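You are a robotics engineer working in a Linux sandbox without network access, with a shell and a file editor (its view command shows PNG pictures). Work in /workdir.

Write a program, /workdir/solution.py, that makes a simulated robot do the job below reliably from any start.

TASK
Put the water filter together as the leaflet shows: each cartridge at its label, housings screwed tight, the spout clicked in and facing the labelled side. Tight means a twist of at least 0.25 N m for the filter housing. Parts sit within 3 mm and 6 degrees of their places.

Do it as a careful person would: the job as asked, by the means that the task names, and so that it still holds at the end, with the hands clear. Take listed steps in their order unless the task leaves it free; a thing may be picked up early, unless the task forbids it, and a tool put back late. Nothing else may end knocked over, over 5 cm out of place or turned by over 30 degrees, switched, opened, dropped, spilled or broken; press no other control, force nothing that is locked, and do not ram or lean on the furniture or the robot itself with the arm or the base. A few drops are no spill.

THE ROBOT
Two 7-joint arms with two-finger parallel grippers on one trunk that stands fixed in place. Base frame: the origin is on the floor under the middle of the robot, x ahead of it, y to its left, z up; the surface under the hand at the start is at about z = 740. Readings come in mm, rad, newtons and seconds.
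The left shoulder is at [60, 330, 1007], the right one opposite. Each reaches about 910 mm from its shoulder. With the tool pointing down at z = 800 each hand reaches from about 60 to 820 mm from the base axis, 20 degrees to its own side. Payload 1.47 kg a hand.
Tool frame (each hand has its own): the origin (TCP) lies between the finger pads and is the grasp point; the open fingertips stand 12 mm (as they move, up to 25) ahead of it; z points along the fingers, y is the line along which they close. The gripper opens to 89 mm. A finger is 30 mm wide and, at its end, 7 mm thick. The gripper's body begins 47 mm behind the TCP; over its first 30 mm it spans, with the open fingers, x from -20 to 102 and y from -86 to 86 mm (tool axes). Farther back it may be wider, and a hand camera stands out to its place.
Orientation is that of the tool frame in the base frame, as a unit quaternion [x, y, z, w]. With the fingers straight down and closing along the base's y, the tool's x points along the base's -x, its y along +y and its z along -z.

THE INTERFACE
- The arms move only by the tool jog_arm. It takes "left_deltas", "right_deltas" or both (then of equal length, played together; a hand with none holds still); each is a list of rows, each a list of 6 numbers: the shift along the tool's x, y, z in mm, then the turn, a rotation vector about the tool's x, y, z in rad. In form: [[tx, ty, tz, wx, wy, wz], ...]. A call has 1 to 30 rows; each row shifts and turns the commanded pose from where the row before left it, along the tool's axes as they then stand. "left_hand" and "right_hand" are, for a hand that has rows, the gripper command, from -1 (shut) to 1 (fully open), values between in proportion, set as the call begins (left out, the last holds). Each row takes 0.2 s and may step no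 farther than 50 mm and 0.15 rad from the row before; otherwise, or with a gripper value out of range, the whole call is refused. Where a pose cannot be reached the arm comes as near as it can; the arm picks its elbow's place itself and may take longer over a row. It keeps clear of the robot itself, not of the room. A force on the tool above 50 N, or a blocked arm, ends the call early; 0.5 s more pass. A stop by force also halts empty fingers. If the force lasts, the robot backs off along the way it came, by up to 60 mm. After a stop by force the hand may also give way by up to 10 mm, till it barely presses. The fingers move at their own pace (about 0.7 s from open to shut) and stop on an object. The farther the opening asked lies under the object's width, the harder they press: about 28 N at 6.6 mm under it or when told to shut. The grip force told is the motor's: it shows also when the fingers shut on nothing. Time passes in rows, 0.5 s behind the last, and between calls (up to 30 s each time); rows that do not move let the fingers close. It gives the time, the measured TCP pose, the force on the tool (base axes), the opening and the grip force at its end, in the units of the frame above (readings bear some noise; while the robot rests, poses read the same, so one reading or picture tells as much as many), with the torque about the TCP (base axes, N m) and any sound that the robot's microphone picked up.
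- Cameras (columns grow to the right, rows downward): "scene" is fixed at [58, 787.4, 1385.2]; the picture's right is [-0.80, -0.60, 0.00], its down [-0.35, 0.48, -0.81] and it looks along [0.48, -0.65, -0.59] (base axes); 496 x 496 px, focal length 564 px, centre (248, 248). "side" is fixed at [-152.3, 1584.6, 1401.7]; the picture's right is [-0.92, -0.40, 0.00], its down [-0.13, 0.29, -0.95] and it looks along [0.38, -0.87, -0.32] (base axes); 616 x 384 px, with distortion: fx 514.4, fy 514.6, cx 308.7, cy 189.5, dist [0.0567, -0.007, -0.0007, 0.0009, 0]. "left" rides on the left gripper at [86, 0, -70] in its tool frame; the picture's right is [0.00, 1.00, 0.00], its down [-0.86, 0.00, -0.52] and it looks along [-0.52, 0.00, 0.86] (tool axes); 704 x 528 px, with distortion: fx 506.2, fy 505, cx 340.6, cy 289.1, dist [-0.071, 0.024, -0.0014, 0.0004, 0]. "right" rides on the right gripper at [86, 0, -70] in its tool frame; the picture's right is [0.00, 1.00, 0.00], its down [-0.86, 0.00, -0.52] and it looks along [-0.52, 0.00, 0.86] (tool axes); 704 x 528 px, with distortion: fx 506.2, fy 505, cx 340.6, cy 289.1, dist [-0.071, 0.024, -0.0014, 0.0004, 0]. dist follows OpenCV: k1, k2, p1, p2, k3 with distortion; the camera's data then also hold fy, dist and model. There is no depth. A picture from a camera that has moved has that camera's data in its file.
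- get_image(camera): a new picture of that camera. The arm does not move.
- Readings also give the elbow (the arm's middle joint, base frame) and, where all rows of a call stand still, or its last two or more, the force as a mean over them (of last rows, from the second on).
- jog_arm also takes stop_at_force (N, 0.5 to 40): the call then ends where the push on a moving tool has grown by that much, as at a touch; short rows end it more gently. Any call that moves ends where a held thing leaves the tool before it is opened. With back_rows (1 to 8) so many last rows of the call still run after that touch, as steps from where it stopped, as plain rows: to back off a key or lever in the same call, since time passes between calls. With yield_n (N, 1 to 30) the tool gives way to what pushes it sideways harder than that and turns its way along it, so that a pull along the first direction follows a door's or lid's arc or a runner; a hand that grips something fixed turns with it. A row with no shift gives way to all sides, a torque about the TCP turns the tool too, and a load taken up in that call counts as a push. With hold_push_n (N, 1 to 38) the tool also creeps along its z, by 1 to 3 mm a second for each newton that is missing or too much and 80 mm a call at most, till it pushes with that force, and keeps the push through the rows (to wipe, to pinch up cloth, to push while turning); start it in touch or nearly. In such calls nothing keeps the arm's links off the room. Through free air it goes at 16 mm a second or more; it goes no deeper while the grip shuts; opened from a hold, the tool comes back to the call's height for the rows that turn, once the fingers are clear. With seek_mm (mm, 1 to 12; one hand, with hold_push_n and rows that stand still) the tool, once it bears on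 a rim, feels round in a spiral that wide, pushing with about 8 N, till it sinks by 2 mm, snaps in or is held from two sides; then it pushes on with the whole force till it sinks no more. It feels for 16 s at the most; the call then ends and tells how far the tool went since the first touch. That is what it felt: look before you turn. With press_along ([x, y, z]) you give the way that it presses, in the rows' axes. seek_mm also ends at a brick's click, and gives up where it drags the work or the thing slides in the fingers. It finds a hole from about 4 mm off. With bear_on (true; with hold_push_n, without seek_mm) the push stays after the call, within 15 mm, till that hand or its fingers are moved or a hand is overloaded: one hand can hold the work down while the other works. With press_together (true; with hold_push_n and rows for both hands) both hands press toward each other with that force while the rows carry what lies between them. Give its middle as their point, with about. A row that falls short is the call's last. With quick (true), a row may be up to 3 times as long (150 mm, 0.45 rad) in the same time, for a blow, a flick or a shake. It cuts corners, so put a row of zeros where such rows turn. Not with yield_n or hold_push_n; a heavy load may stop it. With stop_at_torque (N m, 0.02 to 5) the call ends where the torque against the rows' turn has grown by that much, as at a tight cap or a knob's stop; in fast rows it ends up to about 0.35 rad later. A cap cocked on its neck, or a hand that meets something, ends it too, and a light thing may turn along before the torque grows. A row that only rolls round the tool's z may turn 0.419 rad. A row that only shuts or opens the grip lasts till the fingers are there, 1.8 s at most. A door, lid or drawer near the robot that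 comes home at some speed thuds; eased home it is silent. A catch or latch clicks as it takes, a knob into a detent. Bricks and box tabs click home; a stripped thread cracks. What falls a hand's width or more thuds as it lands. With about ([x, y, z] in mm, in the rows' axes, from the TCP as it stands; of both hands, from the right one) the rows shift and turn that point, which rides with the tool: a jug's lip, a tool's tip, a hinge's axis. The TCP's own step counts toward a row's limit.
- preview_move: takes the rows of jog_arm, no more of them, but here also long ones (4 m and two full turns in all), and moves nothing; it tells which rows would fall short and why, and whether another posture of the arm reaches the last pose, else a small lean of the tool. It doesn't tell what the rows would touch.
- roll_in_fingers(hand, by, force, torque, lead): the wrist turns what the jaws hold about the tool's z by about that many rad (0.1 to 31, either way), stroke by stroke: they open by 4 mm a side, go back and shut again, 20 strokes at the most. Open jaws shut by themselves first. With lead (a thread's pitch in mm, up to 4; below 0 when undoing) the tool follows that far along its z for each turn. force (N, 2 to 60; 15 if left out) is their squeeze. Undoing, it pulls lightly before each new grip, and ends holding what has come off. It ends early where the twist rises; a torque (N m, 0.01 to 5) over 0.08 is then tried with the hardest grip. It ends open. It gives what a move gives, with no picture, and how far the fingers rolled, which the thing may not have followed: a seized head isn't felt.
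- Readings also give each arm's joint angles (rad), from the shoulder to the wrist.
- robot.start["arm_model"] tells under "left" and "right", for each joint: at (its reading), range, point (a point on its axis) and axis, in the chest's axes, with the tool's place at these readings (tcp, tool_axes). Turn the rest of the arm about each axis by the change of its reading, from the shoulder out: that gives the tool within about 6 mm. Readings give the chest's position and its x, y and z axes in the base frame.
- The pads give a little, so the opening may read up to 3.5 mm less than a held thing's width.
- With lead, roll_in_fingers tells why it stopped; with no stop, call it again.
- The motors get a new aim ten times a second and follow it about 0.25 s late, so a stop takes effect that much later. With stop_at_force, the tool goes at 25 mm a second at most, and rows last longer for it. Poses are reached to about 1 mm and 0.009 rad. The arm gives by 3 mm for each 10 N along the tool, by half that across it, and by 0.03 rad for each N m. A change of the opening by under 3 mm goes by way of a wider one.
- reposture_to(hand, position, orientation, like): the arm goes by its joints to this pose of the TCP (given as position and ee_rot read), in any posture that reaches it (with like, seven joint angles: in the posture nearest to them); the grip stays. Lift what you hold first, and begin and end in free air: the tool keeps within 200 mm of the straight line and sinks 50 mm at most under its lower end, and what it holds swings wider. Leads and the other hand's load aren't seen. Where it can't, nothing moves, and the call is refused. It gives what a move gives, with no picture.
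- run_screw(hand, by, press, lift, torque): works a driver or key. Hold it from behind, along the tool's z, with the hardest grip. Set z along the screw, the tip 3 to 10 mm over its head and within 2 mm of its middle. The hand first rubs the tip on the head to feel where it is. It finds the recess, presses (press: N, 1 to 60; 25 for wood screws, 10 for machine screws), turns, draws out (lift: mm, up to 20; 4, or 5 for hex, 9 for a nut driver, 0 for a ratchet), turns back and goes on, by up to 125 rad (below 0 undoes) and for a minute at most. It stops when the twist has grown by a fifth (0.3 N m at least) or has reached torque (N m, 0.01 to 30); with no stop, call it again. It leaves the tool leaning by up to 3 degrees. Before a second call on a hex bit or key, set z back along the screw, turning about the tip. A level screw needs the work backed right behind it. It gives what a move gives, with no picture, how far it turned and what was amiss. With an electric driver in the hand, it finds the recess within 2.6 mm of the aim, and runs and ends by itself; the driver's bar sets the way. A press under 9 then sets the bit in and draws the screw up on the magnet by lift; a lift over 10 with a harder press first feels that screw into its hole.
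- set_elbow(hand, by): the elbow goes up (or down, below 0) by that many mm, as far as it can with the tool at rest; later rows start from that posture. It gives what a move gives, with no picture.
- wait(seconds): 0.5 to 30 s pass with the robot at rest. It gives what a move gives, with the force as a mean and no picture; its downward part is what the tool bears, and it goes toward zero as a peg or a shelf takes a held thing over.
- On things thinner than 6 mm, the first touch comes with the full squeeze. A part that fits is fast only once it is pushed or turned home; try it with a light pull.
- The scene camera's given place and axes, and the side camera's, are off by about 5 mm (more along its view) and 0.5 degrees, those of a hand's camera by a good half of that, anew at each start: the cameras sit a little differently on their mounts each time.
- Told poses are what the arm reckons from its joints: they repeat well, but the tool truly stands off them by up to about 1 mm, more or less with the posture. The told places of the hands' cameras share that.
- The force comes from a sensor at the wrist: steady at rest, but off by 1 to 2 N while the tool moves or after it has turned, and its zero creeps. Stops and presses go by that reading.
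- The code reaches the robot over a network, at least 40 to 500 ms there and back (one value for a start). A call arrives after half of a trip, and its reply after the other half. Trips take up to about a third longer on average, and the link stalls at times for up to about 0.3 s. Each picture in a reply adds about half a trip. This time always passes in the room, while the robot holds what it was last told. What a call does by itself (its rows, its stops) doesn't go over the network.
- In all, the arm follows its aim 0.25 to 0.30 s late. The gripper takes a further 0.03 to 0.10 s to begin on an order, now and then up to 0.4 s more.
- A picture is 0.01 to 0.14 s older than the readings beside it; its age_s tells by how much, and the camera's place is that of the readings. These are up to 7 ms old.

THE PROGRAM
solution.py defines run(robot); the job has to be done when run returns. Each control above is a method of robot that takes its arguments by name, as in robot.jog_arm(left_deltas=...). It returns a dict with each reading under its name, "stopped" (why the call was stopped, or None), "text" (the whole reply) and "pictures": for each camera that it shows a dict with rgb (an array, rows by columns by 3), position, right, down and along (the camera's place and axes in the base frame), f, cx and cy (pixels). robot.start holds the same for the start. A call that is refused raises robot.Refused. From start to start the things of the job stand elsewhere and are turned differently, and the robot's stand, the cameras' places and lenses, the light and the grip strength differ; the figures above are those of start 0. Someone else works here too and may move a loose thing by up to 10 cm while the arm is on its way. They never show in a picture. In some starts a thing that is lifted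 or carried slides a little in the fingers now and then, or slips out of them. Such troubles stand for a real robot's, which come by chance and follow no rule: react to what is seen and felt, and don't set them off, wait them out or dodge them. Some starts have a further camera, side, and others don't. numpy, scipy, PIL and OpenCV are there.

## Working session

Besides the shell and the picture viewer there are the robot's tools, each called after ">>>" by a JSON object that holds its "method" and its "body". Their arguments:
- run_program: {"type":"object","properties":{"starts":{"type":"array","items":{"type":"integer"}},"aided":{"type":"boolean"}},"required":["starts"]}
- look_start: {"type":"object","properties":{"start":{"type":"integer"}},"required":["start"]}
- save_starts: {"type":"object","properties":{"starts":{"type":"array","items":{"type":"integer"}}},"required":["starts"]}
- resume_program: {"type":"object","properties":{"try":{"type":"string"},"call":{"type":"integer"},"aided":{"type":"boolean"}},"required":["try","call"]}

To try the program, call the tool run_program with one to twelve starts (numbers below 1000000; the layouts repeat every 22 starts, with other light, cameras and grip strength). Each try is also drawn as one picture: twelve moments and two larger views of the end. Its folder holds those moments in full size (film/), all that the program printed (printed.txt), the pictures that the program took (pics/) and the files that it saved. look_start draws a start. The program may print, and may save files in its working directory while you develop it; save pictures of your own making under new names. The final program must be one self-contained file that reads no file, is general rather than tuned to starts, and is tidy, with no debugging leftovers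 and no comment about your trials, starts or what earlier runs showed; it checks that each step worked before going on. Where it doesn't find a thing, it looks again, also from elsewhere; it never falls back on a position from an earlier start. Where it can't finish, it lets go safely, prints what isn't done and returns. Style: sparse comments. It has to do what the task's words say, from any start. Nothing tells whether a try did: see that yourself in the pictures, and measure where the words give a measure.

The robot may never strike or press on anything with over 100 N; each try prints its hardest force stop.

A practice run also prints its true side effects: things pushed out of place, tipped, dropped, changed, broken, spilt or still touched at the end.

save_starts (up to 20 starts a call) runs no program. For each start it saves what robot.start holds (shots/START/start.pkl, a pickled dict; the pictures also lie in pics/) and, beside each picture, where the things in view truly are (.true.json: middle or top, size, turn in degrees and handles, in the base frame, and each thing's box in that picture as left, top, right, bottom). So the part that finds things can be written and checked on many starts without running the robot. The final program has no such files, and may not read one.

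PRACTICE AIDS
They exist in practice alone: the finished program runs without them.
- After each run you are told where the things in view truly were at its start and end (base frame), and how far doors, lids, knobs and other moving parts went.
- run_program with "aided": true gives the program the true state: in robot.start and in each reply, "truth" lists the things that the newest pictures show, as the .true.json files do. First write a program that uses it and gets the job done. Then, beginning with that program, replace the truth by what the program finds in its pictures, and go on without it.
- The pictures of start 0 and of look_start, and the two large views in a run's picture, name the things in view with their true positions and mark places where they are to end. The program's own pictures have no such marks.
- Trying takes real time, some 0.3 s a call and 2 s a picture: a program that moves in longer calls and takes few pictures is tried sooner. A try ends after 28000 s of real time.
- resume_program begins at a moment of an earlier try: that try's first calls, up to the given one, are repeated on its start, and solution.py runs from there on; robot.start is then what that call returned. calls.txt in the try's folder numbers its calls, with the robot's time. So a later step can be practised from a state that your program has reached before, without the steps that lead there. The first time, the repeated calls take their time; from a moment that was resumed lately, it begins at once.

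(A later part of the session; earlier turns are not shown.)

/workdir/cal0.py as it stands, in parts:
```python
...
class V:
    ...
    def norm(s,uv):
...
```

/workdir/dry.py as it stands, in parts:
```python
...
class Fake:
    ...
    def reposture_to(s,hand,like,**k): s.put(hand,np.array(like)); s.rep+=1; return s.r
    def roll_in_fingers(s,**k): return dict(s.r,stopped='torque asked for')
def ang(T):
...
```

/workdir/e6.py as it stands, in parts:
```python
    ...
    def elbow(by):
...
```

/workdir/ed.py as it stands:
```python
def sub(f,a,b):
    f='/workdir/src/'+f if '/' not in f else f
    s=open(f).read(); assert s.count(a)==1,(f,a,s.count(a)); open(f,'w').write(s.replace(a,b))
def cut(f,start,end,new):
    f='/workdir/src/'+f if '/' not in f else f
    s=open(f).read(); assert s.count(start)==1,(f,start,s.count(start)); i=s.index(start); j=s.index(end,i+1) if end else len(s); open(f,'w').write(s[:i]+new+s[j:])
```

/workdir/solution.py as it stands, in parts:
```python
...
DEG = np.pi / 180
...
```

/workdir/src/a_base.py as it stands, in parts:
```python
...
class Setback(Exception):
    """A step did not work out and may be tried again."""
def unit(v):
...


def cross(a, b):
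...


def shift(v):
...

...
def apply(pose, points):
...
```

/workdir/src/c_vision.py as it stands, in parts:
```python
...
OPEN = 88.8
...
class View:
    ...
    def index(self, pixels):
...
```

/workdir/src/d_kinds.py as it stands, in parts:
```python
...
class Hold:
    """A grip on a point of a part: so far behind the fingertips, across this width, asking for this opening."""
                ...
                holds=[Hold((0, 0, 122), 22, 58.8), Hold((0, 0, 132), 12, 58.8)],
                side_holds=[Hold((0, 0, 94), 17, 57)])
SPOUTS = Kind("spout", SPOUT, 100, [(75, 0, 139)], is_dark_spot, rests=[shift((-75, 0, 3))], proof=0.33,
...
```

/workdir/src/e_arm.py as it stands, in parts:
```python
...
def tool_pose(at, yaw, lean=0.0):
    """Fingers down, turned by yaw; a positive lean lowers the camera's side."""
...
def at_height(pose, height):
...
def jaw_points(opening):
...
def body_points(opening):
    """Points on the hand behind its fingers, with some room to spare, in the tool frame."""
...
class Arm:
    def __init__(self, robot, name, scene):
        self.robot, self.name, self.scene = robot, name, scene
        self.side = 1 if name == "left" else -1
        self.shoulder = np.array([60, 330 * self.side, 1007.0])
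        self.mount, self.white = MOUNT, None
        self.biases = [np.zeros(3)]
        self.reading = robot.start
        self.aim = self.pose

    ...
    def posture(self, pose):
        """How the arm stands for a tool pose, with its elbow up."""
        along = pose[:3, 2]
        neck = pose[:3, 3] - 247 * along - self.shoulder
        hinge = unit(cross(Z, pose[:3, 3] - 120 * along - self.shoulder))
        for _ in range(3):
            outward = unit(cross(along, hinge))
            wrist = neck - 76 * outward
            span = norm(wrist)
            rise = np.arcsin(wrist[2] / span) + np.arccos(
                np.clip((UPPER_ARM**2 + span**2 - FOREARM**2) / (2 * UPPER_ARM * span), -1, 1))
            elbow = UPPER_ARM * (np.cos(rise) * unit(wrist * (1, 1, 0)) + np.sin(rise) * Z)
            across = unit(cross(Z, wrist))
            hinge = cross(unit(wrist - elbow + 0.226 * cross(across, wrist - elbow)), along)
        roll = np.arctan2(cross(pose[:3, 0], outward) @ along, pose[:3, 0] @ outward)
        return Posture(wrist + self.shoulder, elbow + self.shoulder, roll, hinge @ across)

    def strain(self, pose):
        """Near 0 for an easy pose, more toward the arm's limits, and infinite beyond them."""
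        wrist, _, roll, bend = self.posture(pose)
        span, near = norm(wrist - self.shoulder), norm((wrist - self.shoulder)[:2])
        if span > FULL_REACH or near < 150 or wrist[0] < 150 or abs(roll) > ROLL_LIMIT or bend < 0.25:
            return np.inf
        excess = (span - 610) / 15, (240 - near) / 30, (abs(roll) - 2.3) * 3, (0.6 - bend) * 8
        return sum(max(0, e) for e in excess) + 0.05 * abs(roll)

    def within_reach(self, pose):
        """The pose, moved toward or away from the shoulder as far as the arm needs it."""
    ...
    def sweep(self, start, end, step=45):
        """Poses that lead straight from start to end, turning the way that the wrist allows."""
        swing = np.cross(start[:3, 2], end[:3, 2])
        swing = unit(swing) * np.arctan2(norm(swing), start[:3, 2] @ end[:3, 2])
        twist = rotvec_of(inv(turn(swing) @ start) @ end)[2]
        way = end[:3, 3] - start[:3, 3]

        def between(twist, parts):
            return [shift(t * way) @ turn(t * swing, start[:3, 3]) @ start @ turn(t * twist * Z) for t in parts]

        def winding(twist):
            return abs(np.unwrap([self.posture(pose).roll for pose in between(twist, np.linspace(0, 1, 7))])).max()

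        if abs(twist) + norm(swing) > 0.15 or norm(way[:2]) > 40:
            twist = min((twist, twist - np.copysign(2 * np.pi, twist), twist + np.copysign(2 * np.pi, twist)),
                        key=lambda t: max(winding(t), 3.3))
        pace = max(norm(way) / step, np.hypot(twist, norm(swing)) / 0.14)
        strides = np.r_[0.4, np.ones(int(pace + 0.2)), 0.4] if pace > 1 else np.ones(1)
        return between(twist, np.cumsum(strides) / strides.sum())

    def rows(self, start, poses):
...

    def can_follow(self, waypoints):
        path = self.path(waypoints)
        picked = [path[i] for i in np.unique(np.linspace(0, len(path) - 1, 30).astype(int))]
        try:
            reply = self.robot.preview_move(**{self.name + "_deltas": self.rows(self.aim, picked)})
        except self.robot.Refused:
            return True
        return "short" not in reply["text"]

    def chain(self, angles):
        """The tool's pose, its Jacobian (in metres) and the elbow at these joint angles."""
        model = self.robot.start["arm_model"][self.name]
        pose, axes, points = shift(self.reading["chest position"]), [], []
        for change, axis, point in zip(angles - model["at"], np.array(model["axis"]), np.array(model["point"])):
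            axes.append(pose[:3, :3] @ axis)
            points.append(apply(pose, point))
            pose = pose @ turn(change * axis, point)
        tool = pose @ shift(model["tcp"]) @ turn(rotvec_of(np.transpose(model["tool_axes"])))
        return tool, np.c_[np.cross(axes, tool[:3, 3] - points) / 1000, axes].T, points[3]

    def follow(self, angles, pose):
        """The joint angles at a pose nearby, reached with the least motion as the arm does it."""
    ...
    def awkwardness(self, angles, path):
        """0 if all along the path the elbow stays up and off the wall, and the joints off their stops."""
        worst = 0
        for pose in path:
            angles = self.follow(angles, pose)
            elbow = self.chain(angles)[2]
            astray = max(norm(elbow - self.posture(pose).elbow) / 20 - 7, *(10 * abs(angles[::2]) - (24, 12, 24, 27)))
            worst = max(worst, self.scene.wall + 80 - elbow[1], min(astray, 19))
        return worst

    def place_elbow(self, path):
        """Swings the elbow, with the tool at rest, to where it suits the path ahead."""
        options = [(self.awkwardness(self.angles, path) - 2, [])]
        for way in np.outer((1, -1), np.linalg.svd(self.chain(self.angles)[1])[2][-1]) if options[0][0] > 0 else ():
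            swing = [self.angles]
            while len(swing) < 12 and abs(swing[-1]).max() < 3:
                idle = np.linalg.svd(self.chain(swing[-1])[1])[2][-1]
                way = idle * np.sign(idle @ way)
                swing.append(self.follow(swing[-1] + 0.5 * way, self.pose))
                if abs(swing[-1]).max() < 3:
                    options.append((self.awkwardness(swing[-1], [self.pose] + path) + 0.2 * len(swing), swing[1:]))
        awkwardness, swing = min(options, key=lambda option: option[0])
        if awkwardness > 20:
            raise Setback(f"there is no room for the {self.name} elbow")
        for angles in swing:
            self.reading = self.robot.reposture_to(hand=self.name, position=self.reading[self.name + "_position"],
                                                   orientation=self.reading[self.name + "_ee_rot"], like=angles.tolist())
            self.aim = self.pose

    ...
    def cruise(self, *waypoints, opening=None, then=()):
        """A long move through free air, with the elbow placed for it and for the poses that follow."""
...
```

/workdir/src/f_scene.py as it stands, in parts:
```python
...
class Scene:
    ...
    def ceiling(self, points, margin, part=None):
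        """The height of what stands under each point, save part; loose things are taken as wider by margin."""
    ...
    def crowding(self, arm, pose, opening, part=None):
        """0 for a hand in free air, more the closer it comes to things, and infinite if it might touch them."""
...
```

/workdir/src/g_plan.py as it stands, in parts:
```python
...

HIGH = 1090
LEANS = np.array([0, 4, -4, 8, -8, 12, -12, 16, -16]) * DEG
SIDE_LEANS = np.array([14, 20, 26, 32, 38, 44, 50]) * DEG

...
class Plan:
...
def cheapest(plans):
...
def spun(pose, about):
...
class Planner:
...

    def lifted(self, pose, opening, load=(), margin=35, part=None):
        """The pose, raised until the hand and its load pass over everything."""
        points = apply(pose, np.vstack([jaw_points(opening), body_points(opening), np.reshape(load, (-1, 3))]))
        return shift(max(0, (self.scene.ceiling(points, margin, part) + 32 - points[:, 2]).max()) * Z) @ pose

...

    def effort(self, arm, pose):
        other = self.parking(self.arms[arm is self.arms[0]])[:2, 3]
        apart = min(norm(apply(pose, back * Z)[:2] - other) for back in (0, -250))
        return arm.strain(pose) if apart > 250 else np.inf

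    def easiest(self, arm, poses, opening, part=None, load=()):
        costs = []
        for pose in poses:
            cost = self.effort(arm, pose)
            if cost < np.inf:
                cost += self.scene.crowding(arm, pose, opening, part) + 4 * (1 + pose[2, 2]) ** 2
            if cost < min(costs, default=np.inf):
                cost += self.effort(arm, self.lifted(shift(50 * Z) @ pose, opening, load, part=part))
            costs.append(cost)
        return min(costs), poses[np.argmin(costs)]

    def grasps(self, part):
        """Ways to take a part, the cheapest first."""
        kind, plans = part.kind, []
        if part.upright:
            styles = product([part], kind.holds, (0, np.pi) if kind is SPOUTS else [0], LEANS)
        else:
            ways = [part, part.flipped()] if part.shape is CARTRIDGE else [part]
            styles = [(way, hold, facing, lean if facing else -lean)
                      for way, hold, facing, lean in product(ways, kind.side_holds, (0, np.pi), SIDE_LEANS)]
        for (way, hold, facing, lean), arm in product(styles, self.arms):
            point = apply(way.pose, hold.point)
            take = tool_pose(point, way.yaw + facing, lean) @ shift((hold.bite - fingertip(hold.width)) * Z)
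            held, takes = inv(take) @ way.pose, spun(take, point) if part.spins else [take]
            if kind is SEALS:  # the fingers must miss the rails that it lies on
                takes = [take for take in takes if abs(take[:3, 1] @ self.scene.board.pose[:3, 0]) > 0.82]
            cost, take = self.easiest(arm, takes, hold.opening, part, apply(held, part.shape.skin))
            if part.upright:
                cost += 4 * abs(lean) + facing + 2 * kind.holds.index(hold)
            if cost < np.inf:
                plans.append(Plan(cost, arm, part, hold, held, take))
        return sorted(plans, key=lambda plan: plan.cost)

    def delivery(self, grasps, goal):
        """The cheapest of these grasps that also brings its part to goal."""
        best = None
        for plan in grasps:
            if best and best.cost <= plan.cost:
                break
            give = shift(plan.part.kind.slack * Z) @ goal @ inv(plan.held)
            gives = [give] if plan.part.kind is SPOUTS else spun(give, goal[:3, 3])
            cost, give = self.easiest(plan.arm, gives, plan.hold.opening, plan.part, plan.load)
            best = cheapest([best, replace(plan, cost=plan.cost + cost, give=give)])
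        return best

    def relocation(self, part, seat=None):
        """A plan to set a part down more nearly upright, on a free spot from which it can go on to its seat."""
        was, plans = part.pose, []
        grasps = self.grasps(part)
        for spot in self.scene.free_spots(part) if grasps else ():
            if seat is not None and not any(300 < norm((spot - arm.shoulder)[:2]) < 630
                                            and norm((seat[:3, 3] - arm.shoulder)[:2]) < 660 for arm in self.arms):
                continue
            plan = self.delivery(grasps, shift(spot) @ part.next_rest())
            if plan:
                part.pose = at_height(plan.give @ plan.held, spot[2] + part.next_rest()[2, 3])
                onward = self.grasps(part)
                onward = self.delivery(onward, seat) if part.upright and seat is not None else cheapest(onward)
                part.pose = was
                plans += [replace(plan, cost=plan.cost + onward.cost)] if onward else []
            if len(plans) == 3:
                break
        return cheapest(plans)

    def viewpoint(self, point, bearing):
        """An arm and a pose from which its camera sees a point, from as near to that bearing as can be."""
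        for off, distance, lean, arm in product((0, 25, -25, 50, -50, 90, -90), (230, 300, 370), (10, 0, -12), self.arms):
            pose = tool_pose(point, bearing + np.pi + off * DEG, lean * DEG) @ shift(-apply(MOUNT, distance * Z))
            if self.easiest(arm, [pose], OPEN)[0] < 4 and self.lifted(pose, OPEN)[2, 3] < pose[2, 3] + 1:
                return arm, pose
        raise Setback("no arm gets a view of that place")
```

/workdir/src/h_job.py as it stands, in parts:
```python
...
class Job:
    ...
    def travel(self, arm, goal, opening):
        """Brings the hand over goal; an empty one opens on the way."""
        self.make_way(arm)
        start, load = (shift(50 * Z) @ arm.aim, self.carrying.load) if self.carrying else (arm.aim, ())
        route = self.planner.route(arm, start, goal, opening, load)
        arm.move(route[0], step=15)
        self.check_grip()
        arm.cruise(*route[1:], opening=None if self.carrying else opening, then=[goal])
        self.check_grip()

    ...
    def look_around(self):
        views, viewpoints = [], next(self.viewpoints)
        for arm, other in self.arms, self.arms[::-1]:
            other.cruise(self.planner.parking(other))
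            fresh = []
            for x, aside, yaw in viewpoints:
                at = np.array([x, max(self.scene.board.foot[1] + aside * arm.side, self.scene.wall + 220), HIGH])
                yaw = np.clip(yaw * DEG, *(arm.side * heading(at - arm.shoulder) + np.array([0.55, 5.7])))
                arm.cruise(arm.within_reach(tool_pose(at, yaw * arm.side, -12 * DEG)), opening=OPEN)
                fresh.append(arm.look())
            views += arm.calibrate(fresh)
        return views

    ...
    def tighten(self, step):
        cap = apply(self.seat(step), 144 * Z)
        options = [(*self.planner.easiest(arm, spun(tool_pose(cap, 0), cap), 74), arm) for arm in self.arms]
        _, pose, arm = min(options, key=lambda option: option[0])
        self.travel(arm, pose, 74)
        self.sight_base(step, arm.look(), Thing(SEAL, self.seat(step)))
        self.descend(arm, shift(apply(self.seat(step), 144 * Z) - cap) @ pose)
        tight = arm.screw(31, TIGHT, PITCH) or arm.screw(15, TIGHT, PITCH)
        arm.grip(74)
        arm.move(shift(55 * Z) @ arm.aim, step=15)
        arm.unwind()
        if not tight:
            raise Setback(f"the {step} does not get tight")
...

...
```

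```bash
cd /workdir && python3 - <<'E'
from ed import *
sub('e_arm.py','''            hinge = cross(unit(wrist - elbow + 0.226 * cross(across, wrist - elbow)), along)
''','''            hinge = cross(unit(wrist - elbow + 0.226 * cross(across, wrist - elbow)), along)
            hinge *= np.sign(unit(hinge) @ across + 0.35)
''')
sub('e_arm.py','roll, hinge @ across)','roll, norm(hinge))')
sub('e_arm.py',' or bend < 0.25:',':')
sub('e_arm.py','(0.6 - bend) * 8','(0.5 - bend) * 8')
sub('e_arm.py','max(winding(t), 3.3)','max(winding(t), 3.0)')
cut('e_arm.py','    def can_follow','    def chain','''    def can_follow(self, waypoints):
        """Whether the joints get along the waypoints calmly, and the arm stays clear of the robot."""
        path, angles = self.path(waypoints), self.angles
        low, high = np.transpose(self.model["range"])
        for pose in path:
            before, angles = angles, self.follow(angles, pose)
            if abs(angles - before).max() > 0.5 or min((angles - low).min(), (high - angles).min()) < 0.05:
                return False
        picked = [path[i] for i in np.unique(np.linspace(0, len(path) - 1, 30).astype(int))]
        try:
            return "short" not in self.robot.preview_move(**{self.name + "_deltas": self.rows(self.aim, picked)})["text"]
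        except self.robot.Refused:
            return False

''')
sub('e_arm.py','''        model = self.robot.start["arm_model"][self.name]
        pose, axes''','''        model, pose, axes''')
sub('e_arm.py','= shift(self.reading["chest position"]), [], []','= self.model, shift(self.robot.start["chest position"]), [], []')
sub('e_arm.py','        self.reading = robot.start\n','        self.reading, self.model = robot.start, robot.start["arm_model"][name]\n')
sub('e_arm.py','self.scene.wall + 80 - elbow[1], min(astray, 19))','2 * (self.scene.wall + 85 - elbow[1]), min(astray, 20))')
sub('e_arm.py','if awkwardness > 20:','if awkwardness > 50:')
sub('g_plan.py','[14, 20, 26, 32, 38, 44, 50]','[2, 8, 14, 20, 26, 32, 38, 44, 50]')
sub('d_kinds.py','[Hold((0, 0, 94), 17, 57)]','[Hold((0, 0, 100), 17, 57)]')
cut('g_plan.py','    def easiest','    def grasps','''    def rated(self, arm, poses, opening, part=None, load=(), count=3):
        """The few easiest of these tool poses, each after its cost."""
        costs = np.array([self.effort(arm, pose) + 2 * (1 + pose[2, 2]) ** 2 for pose in poses])
        for i in np.flatnonzero(costs < np.inf):
            costs[i] += self.scene.crowding(arm, poses[i], opening, part)
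        rated = []
        for i in np.argsort(costs):
            if costs[i] < np.inf and len(rated) < count:
                cost = costs[i] + self.effort(arm, self.lifted(shift(LIFT * Z) @ poses[i], opening, load, part=part))
                rated += [(cost, poses[i])] if cost < np.inf else []
        return sorted(rated, key=lambda entry: entry[0])

    def workable(self, plan):
        there = self.route(plan.arm, plan.arm.aim, plan.take, plan.hold.opening)
        onward = self.route(plan.arm, shift(LIFT * Z) @ plan.take, plan.give, plan.hold.opening, plan.load, plan.part)
        return plan.arm.can_follow([*there, plan.take, *onward, plan.give])

''')
sub('g_plan.py','HIGH = 1090','HIGH, LIFT = 1090, 50')
sub('h_job.py','shift(50 * Z) @ arm.aim, self.carrying.load','shift(LIFT * Z) @ arm.aim, self.carrying.load')
cut('g_plan.py','    def lifted','    def effort','''    def lifted(self, pose, opening, load=(), part=None, margin=35):
        """The pose, raised until the hand and its load pass over everything but part."""
        points = apply(pose, np.vstack([jaw_points(opening), body_points(opening), np.reshape(load, (-1, 3))]))
        return shift(max(0, (self.scene.ceiling(points, margin, part) + 32 - points[:, 2]).max()) * Z) @ pose

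    def route(self, arm, start, goal, *hand):
        """Waypoints that lead up from start, across, and end over goal."""
        start, goal = self.lifted(start, *hand), self.lifted(goal, *hand)
        across = arm.sweep(start, goal)[:-1]
        heights = [self.lifted(pose, *hand, margin=120)[2, 3] for pose in across]
        heights = [min(max(heights[:i + 1]), max(heights[i:])) for i in range(len(across))]
        across = [arm.within_reach(at_height(pose, height)) for pose, height in zip(across, heights)]
        return [arm.within_reach(self.lifted(pose, *hand)) for pose in (start, *across, goal)]

''')
cut('g_plan.py','''            cost, take = self.easiest(''','        return sorted(plans','''            extra = 5 * abs(lean) + facing + 2 * kind.holds.index(hold) if part.upright else 0
            plans += [Plan(cost + extra, arm, part, hold, held, take)
                      for cost, take in self.rated(arm, takes, hold.opening, part, apply(held, part.shape.skin))[:1]]
''')
cut('g_plan.py','''            cost, give = self.easiest(''','        return best','''            for cost, give in self.rated(plan.arm, gives, plan.hold.opening, plan.part, plan.load, 5):
                option = replace(plan, cost=plan.cost + cost, give=give)
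                if cheapest([best, option]) is option and (plan.part.upright or self.workable(option)):
                    best = option
''')
sub('g_plan.py','''            if self.easiest(arm, [pose], OPEN)[0] < 4 and self.lifted''','''            if self.effort(arm, pose) + self.scene.crowding(arm, pose, OPEN) < 4 and self.lifted''')
sub('g_plan.py','''        grasps = self.grasps(part)
        for spot''','''        grasps = [plan for plan in self.grasps(part) if part.upright or self.workable(replace(plan, give=plan.take))]
        for spot''')
sub('h_job.py','''        options = [(*self.planner.easiest(arm, spun(tool_pose(cap, 0), cap), 74), arm) for arm in self.arms]
''','''        options = [(*entry, arm) for arm in self.arms for entry in self.planner.rated(arm, spun(tool_pose(cap, 0), cap), 74)]
        if not options:
            raise Setback(f"no hand gets over the {step}")
''')
cut('h_job.py','''                yaw = np.clip(yaw''','                fresh.append','''                poses = [arm.within_reach(tool_pose(at, (yaw + more) * DEG * arm.side, -12 * DEG))
                         for more in range(0, 120, 10)]
                arm.cruise(next(pose for pose in poses if abs(arm.posture(pose).roll) < 2.55), opening=OPEN)
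''')
s=open('dry.py').read()
s=s.replace("    def roll_in","    def preview_move(s,**k): return dict(text='ok')\n    def roll_in")
open('dry.py','w').write(s)
E
(./py dry.py 0 3 4 8 10 1 > tmp/o1.txt 2>&1 &  ./py dry.py 14 12 15 21 13 6 > tmp/o2.txt 2>&1; wait); cat tmp/o1.txt tmp/o2.txt
```

```text
0 115.0 13 sea:l1 !LIMITl7 sea:l1 !LIMITl7 sea:l2 !LIMITl1,LIMITl7 sed:l0 !LIMITl7 bun:l0 bun:l0 min:l0 min:l0 min:l0 min:l0 FAIL no carbon cartridge can be got into reach | wall 58 rep 3 cpu 35
3 165.0 13 sea:l1 !LIMITl7 sea:l1 !LIMITl7 sea:l6(210/-8>75/-8) !LIMITl7 sed:l0 !LIMITl7 car:l0 !LIMITl7 min:l0 !LIMITl7 bun:l0 !LIMITl7 bun:l0 !LIMITl7 bun:l1 !LIMITl7 hou:l2 !LIMITl7 hou:r1 hou:l0 !LIMITl2,LIMITl7 hou:r2 !LIMITl1,LIMITl5,LIMITl7 spo:r3 !LIMITl1 | wall 57 rep 2 cpu 68
4 115.0 13 sea:l1 !LIMITl2,LIMITl7 sea:l1 !LIMITl7,LIMITl2 sea:l2 !LIMITl1,LIMITl7 sed:l0 !LIMITl2,LIMITl7 car:l0 !LIMITl2,LIMITl7 min:l1 !LIMITl2,LIMITl7 bun:l1 !LIMITl2,LIMITl7 bun:l1 !LIMITl2,LIMITl7 bun:l3 !LIMITl2,LIMITl7 hou:l0 !LIMITl7 hou:l2 !LIMITl1,LIMITl7 hou:r1 !LIMITl1,LIMITl7 spo:r1 !LIMITl1 | wall 58 rep 1 cpu 36
8 65.0 13 sea:l1 sea:l2 sea:r1 bun:l1 min:l0 bun:l1 bun:l1 bun:l1 bun:l1 FAIL no sediment cartridge can be got into reach | wall 88 rep 3 cpu 43
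10 15.0 13 sea:l1 sea:r2 sea:l2 sed:l0 car:l0 min:l0 bun:l0 bun:l1 bun:l1 hou:r2 hou:r1 hou~:r2(179/32>135/-58) hou:r0 spo:r0 | wall 93 rep 3 cpu 37
1 65.0 13 sea:l1 sea:l2 sea:r1 sed:l1 car:l0 min:r0 bun:l0 bun:l0 bun:l1 hou:l2 hou:r2 hou~:r3(181/32>135/-58) hou:r1 spo:r1 | wall 96 rep 2 cpu 40
14 65.0 13 sea:l2 sea:l2 sea:r3 sed:l0 car:l0 min:l0 bun:l0 bun:l0 hou:r0 bun~:l8(192/-32>120/35) bun~:l1(120/-26>210/34) bun:l1 hou:l0 hou:r2 hou~:r10(179/-14>270/76) hou:r1 spo:r1 | wall 117 rep 6 cpu 69
12 65.0 13 sea:l1 !LIMITl7 sea:l2 !LIMITl7 sea:r1 !LIMITl7 sed:l0 !LIMITl7 car:l1 !LIMITl7 min:l1 !LIMITl7 bun:l0 !LIMITl7 bun:l0 !LIMITl7 bun:l0 !LIMITl7 hou:l5(105/-16>165/-16) !LIMITl7 hou:r2 !LIMITl7 hou~:r1(175/-38>225/52) hou:l1 !LIMITl7 spo:r1 !LIMITl7 | wall 58 rep 7 cpu 48
15 65.0 13 sea:l1 sea:l2 sea:r1 sed:l0 car:l0 min:l0 bun:l0 bun:l0 bun:l1 hou:l8(135/-16>165/-16) hou:r2 hou~:r10(186/-8>330/82) hou:l1 spo:r1 | wall 113 rep 1 cpu 44
21 165.0 13 sea:l1 sea:l1 sea:l1 sed:l0 car:l0 min~:l3(178/32>135/-58) min:l0 bun:l0 bun:l0 bun:l1 hou:l3 hou:l6(135/-16>240/-16) hou:r2 spo:r3 | wall 65 rep 10 cpu 40
13 15.0 13 sea:l1 sea:r1 sea:l2 sed:l0 car:l0 min:l0 bun:l0 bun:l0 bun~:l1(164/8>150/-52) bun:l1 hou:r2 hou:r1 hou:r1 spo:r0 | wall 84 rep 7 cpu 40
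6 65.0 13 sea:l1 sea:l2 sea:r1 sed~:l3(179/32>225/-58) sed:l0 car:l0 min:l0 bun:l0 bun:l0 bun:r0 hou:l8(135/-16>165/-16) hou:r2 hou:r1 spo:r1 | wall 82 rep 6 cpu 45
```

```bash
cd /workdir; ls; wc -l src/*
```

```text
cal0.py
dev.py
dry.py
e1.py
e2.py
e3.py
e4.py
e5.py
e6.py
e7.py
ed.py
findtest.py
kin.py
lib0.py
meas.py
montage.py
pics
py
runs
shots
solution.py
src
start0
tmp
truth.py
   64 src/a_base.py
  116 src/b_shapes.py
  250 src/c_vision.py
  155 src/d_kinds.py
  251 src/e_arm.py
  133 src/f_scene.py
  135 src/g_plan.py
  388 src/h_job.py
 1492 total
```

```bash
cd /workdir; cat src/a_*.py src/b_*.py
```

```text
"""Assembles the water filter: seals, cartridges, bungs, housings, spout. Lengths are in mm."""
from collections import namedtuple
from dataclasses import dataclass, replace
from functools import cache, cached_property
from itertools import cycle, product

import cv2
import numpy as np
from numpy.linalg import inv, norm
from scipy.ndimage import gaussian_filter1d, maximum_filter1d
from scipy.spatial.distance import cdist
from scipy.spatial.transform import Rotation

X, Y, Z = np.eye(3)
DEG = np.pi / 180
HANDS = ("left", "right")


class Setback(Exception):
    """A step did not work out and may be tried again."""


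def unit(v):
    return v / np.maximum(norm(v, axis=-1, keepdims=True), 1e-9)


def cross(a, b):
    return np.array([a[1] * b[2] - a[2] * b[1], a[2] * b[0] - a[0] * b[2], a[0] * b[1] - a[1] * b[0]])


def shift(v):
    pose = np.eye(4)
    pose[:3, 3] = v
    return pose


def turn(rotvec, about=np.zeros(3)):
    pose = np.eye(4)
    pose[:3, :3] = Rotation.from_rotvec(rotvec).as_matrix()
    pose[:3, 3] = about - pose[:3, :3] @ about
    return pose


def apply(pose, points):
    return np.asarray(points) @ pose[:3, :3].T + pose[:3, 3]


def rotvec_of(pose):
    return Rotation.from_matrix(pose[:3, :3]).as_rotvec()


def heading(v):
    return np.arctan2(v[1], v[0])


def lattice(*axes):
    return np.stack(np.meshgrid(*axes, indexing="ij"), -1).reshape(-1, len(axes)).astype(float)


def ring(count):
    angle = np.linspace(0, 2 * np.pi, count, endpoint=False)
    return np.c_[np.cos(angle), np.sin(angle), 0 * angle]


# ---------------------------------------------------------------- shapes


class Shape:
    """A rigid thing, made of pieces in its own frame (origin under its foot, z up).

    drums and sleeves (see-through) are (x, radius, low, high), rims are (x, radius, height),
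    tubes are (centre line, radius), and a slab is (half length, half width, height).
    """

    def __init__(self, drums=(), sleeves=(), rims=(), tubes=(), slab=None):
        self.drums, self.sleeves, self.rims = list(drums), list(sleeves), list(rims)
        self.tubes, self.slab = list(tubes), slab

    def joined(self, other, x, z):
        def moved(pieces):
            return [(p[0] + x, p[1], *np.add(p[2:], z)) for p in pieces]

        tubes = [(line + (x, 0, z), r) for line, r in other.tubes]
        return Shape(self.drums + moved(other.drums), self.sleeves + moved(other.sleeves),
                     self.rims + moved(other.rims), self.tubes + tubes, self.slab)

    def outline(self, eye, spacing):
        """Points and tangents of the edges that show from eye."""
        points, tangents = [], []

        def add_line(a, b):
            count = max(2, int(norm(b - a) / spacing))
            points.append(a + np.outer(np.arange(0.5, count) / count, b - a))
            tangents.append(np.tile(unit(b - a), (count, 1)))

        rims = list(self.rims)
        for x, r, low, high in self.drums + self.sleeves:
            towards = (eye - x * X) * (1, 1, 0)
            cos = r / max(norm(towards), 1e-6)
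            for side in (1, -1) if cos < 0.9 else ():
                edge = x * X + r * unit(cos * towards + side * np.sqrt(1 - cos**2) * np.cross(Z, towards))
                add_line(edge + low * Z, edge + high * Z)
        for x, r, low, high in self.drums:
            rims += [(x, r, low), (x, r, high)]
        for x, r, z in rims:
            spokes = ring(max(10, int(2 * np.pi * r / spacing)))
            points.append(spokes * r + (x, 0, z))
            tangents.append(np.cross(Z, spokes))
        for line, r in self.tubes:
            along = unit(np.gradient(line, axis=0))[::int(spacing)]
            line = line[::int(spacing)]
            across = r * unit(np.cross(along, line - eye))
            points += [line + across, line - across]
            tangents += [along, along]
        if self.slab:
            corners = np.array([(1, 1, 1), (-1, 1, 1), (-1, -1, 1), (1, -1, 1)]) * self.slab - 0.7 * Z
            for i in range(4):
                add_line(corners[i - 1], corners[i])
        points, tangents = np.vstack(points), np.vstack(tangents)
        shown = ~self.hides(points, eye)
        return points[shown], tangents[shown]

    def hides(self, points, eye, grow=-0.2):
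        hidden = np.zeros(len(points), bool)
        ray = eye - points + 1e-6
        for x, r, low, high in self.drums:
            start = points[:, :2] - (x, 0)
            ends = (np.array([[low - grow], [high + grow]]) - points[:, 2]) / ray[:, 2]
            first, last = ends.min(0).clip(0, 1), ends.max(0).clip(0, 1)
            t = (-(start * ray[:, :2]).sum(1) / (ray[:, :2] ** 2).sum(1)).clip(first, last)
            hidden |= (last > first) & (norm(start + t[:, None] * ray[:, :2], axis=1) < r + grow)
        return hidden

    def distance(self, points):
        """Signed distance of points from the surface; all that lies under a tube counts as taken."""
        def outside(excess):
            return norm(excess.clip(0), axis=1) + excess.max(1).clip(None, 0)

        found = [outside(np.c_[norm(points[:, :2] - (x, 0), axis=1) - r,
                               np.maximum(low - points[:, 2], points[:, 2] - high)])
                 for x, r, low, high in self.drums + self.sleeves]
        found += [norm((points[:, None] - line[::10]).clip((-np.inf, -np.inf, 0)), axis=2).min(1) - r
                  for line, r in self.tubes]
        if self.slab:
            found.append(outside(np.c_[abs(points[:, :2]), points[:, 2]] - self.slab))
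        return np.min(found, 0)

    @cached_property
    def pieces(self):
        """Surface points, in groups that are each about convex."""
        turned = [np.vstack([ring(16) * r + (x, 0, z) for z in np.linspace(low, high, 2 + int((high - low) / 25))])
                  for x, r, low, high in self.drums + self.sleeves]
        if self.slab:
            turned.append(lattice(np.linspace(-1, 1, 13), np.linspace(-1, 1, 5), [1]) * self.slab)
        return turned + [np.vstack([line[i:i + 11:10] + r * d for d in (X, -X, Y, -Y, Z, -Z)])
                         for line, r in self.tubes for i in range(0, len(line), 10)]

    @cached_property
    def skin(self):
        return np.vstack(self.pieces)


def spout_line():
    bend = np.linspace(0, np.pi, 118)
    return np.vstack([np.outer(np.arange(58, 158), Z),
                      np.c_[37.5 * (1 - np.cos(bend)), 0 * bend, 158 + 37.5 * np.sin(bend)],
                      np.outer(np.arange(157, 146, -1), Z) + 75 * X])


BOSSES, SOCKET = (-110, -25, 60), 125
BOARD = Shape(slab=(430, 160, 8))
BASE = Shape(drums=[d for x in BOSSES for d in ((x, 24.6, 32, 49.5), (x, 8, 49.5, 66))] + [(SOCKET, 12, 32, 55.5)],
             rims=[(x, r, 70) for x in BOSSES for r in (3.9, 6)], slab=(155, 48, 32))
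SEAL = Shape(tubes=[(27 * ring(170) + 2 * Z, 2)])
CARTRIDGE = Shape(drums=[(0, 20.8, 0.3, 104.7)], rims=[(0, 9.4, 0), (0, 9.4, 105)])
BUNG = Shape(drums=[(0, 7.7, 1, 12), (0, 16.9, 12, 16), (0, 6.9, 16, 29.6)])
HOUSING = Shape(drums=[(0, 29.2, 0, 18), (0, 29.1, 122, 141)], sleeves=[(0, 28.3, 18, 122)])
SPOUT = Shape(drums=[(0, 5.5, 0, 22), (0, 10, 22, 50), (75, 6.5, 134, 146)], tubes=[(spout_line(), 5.5)])
```

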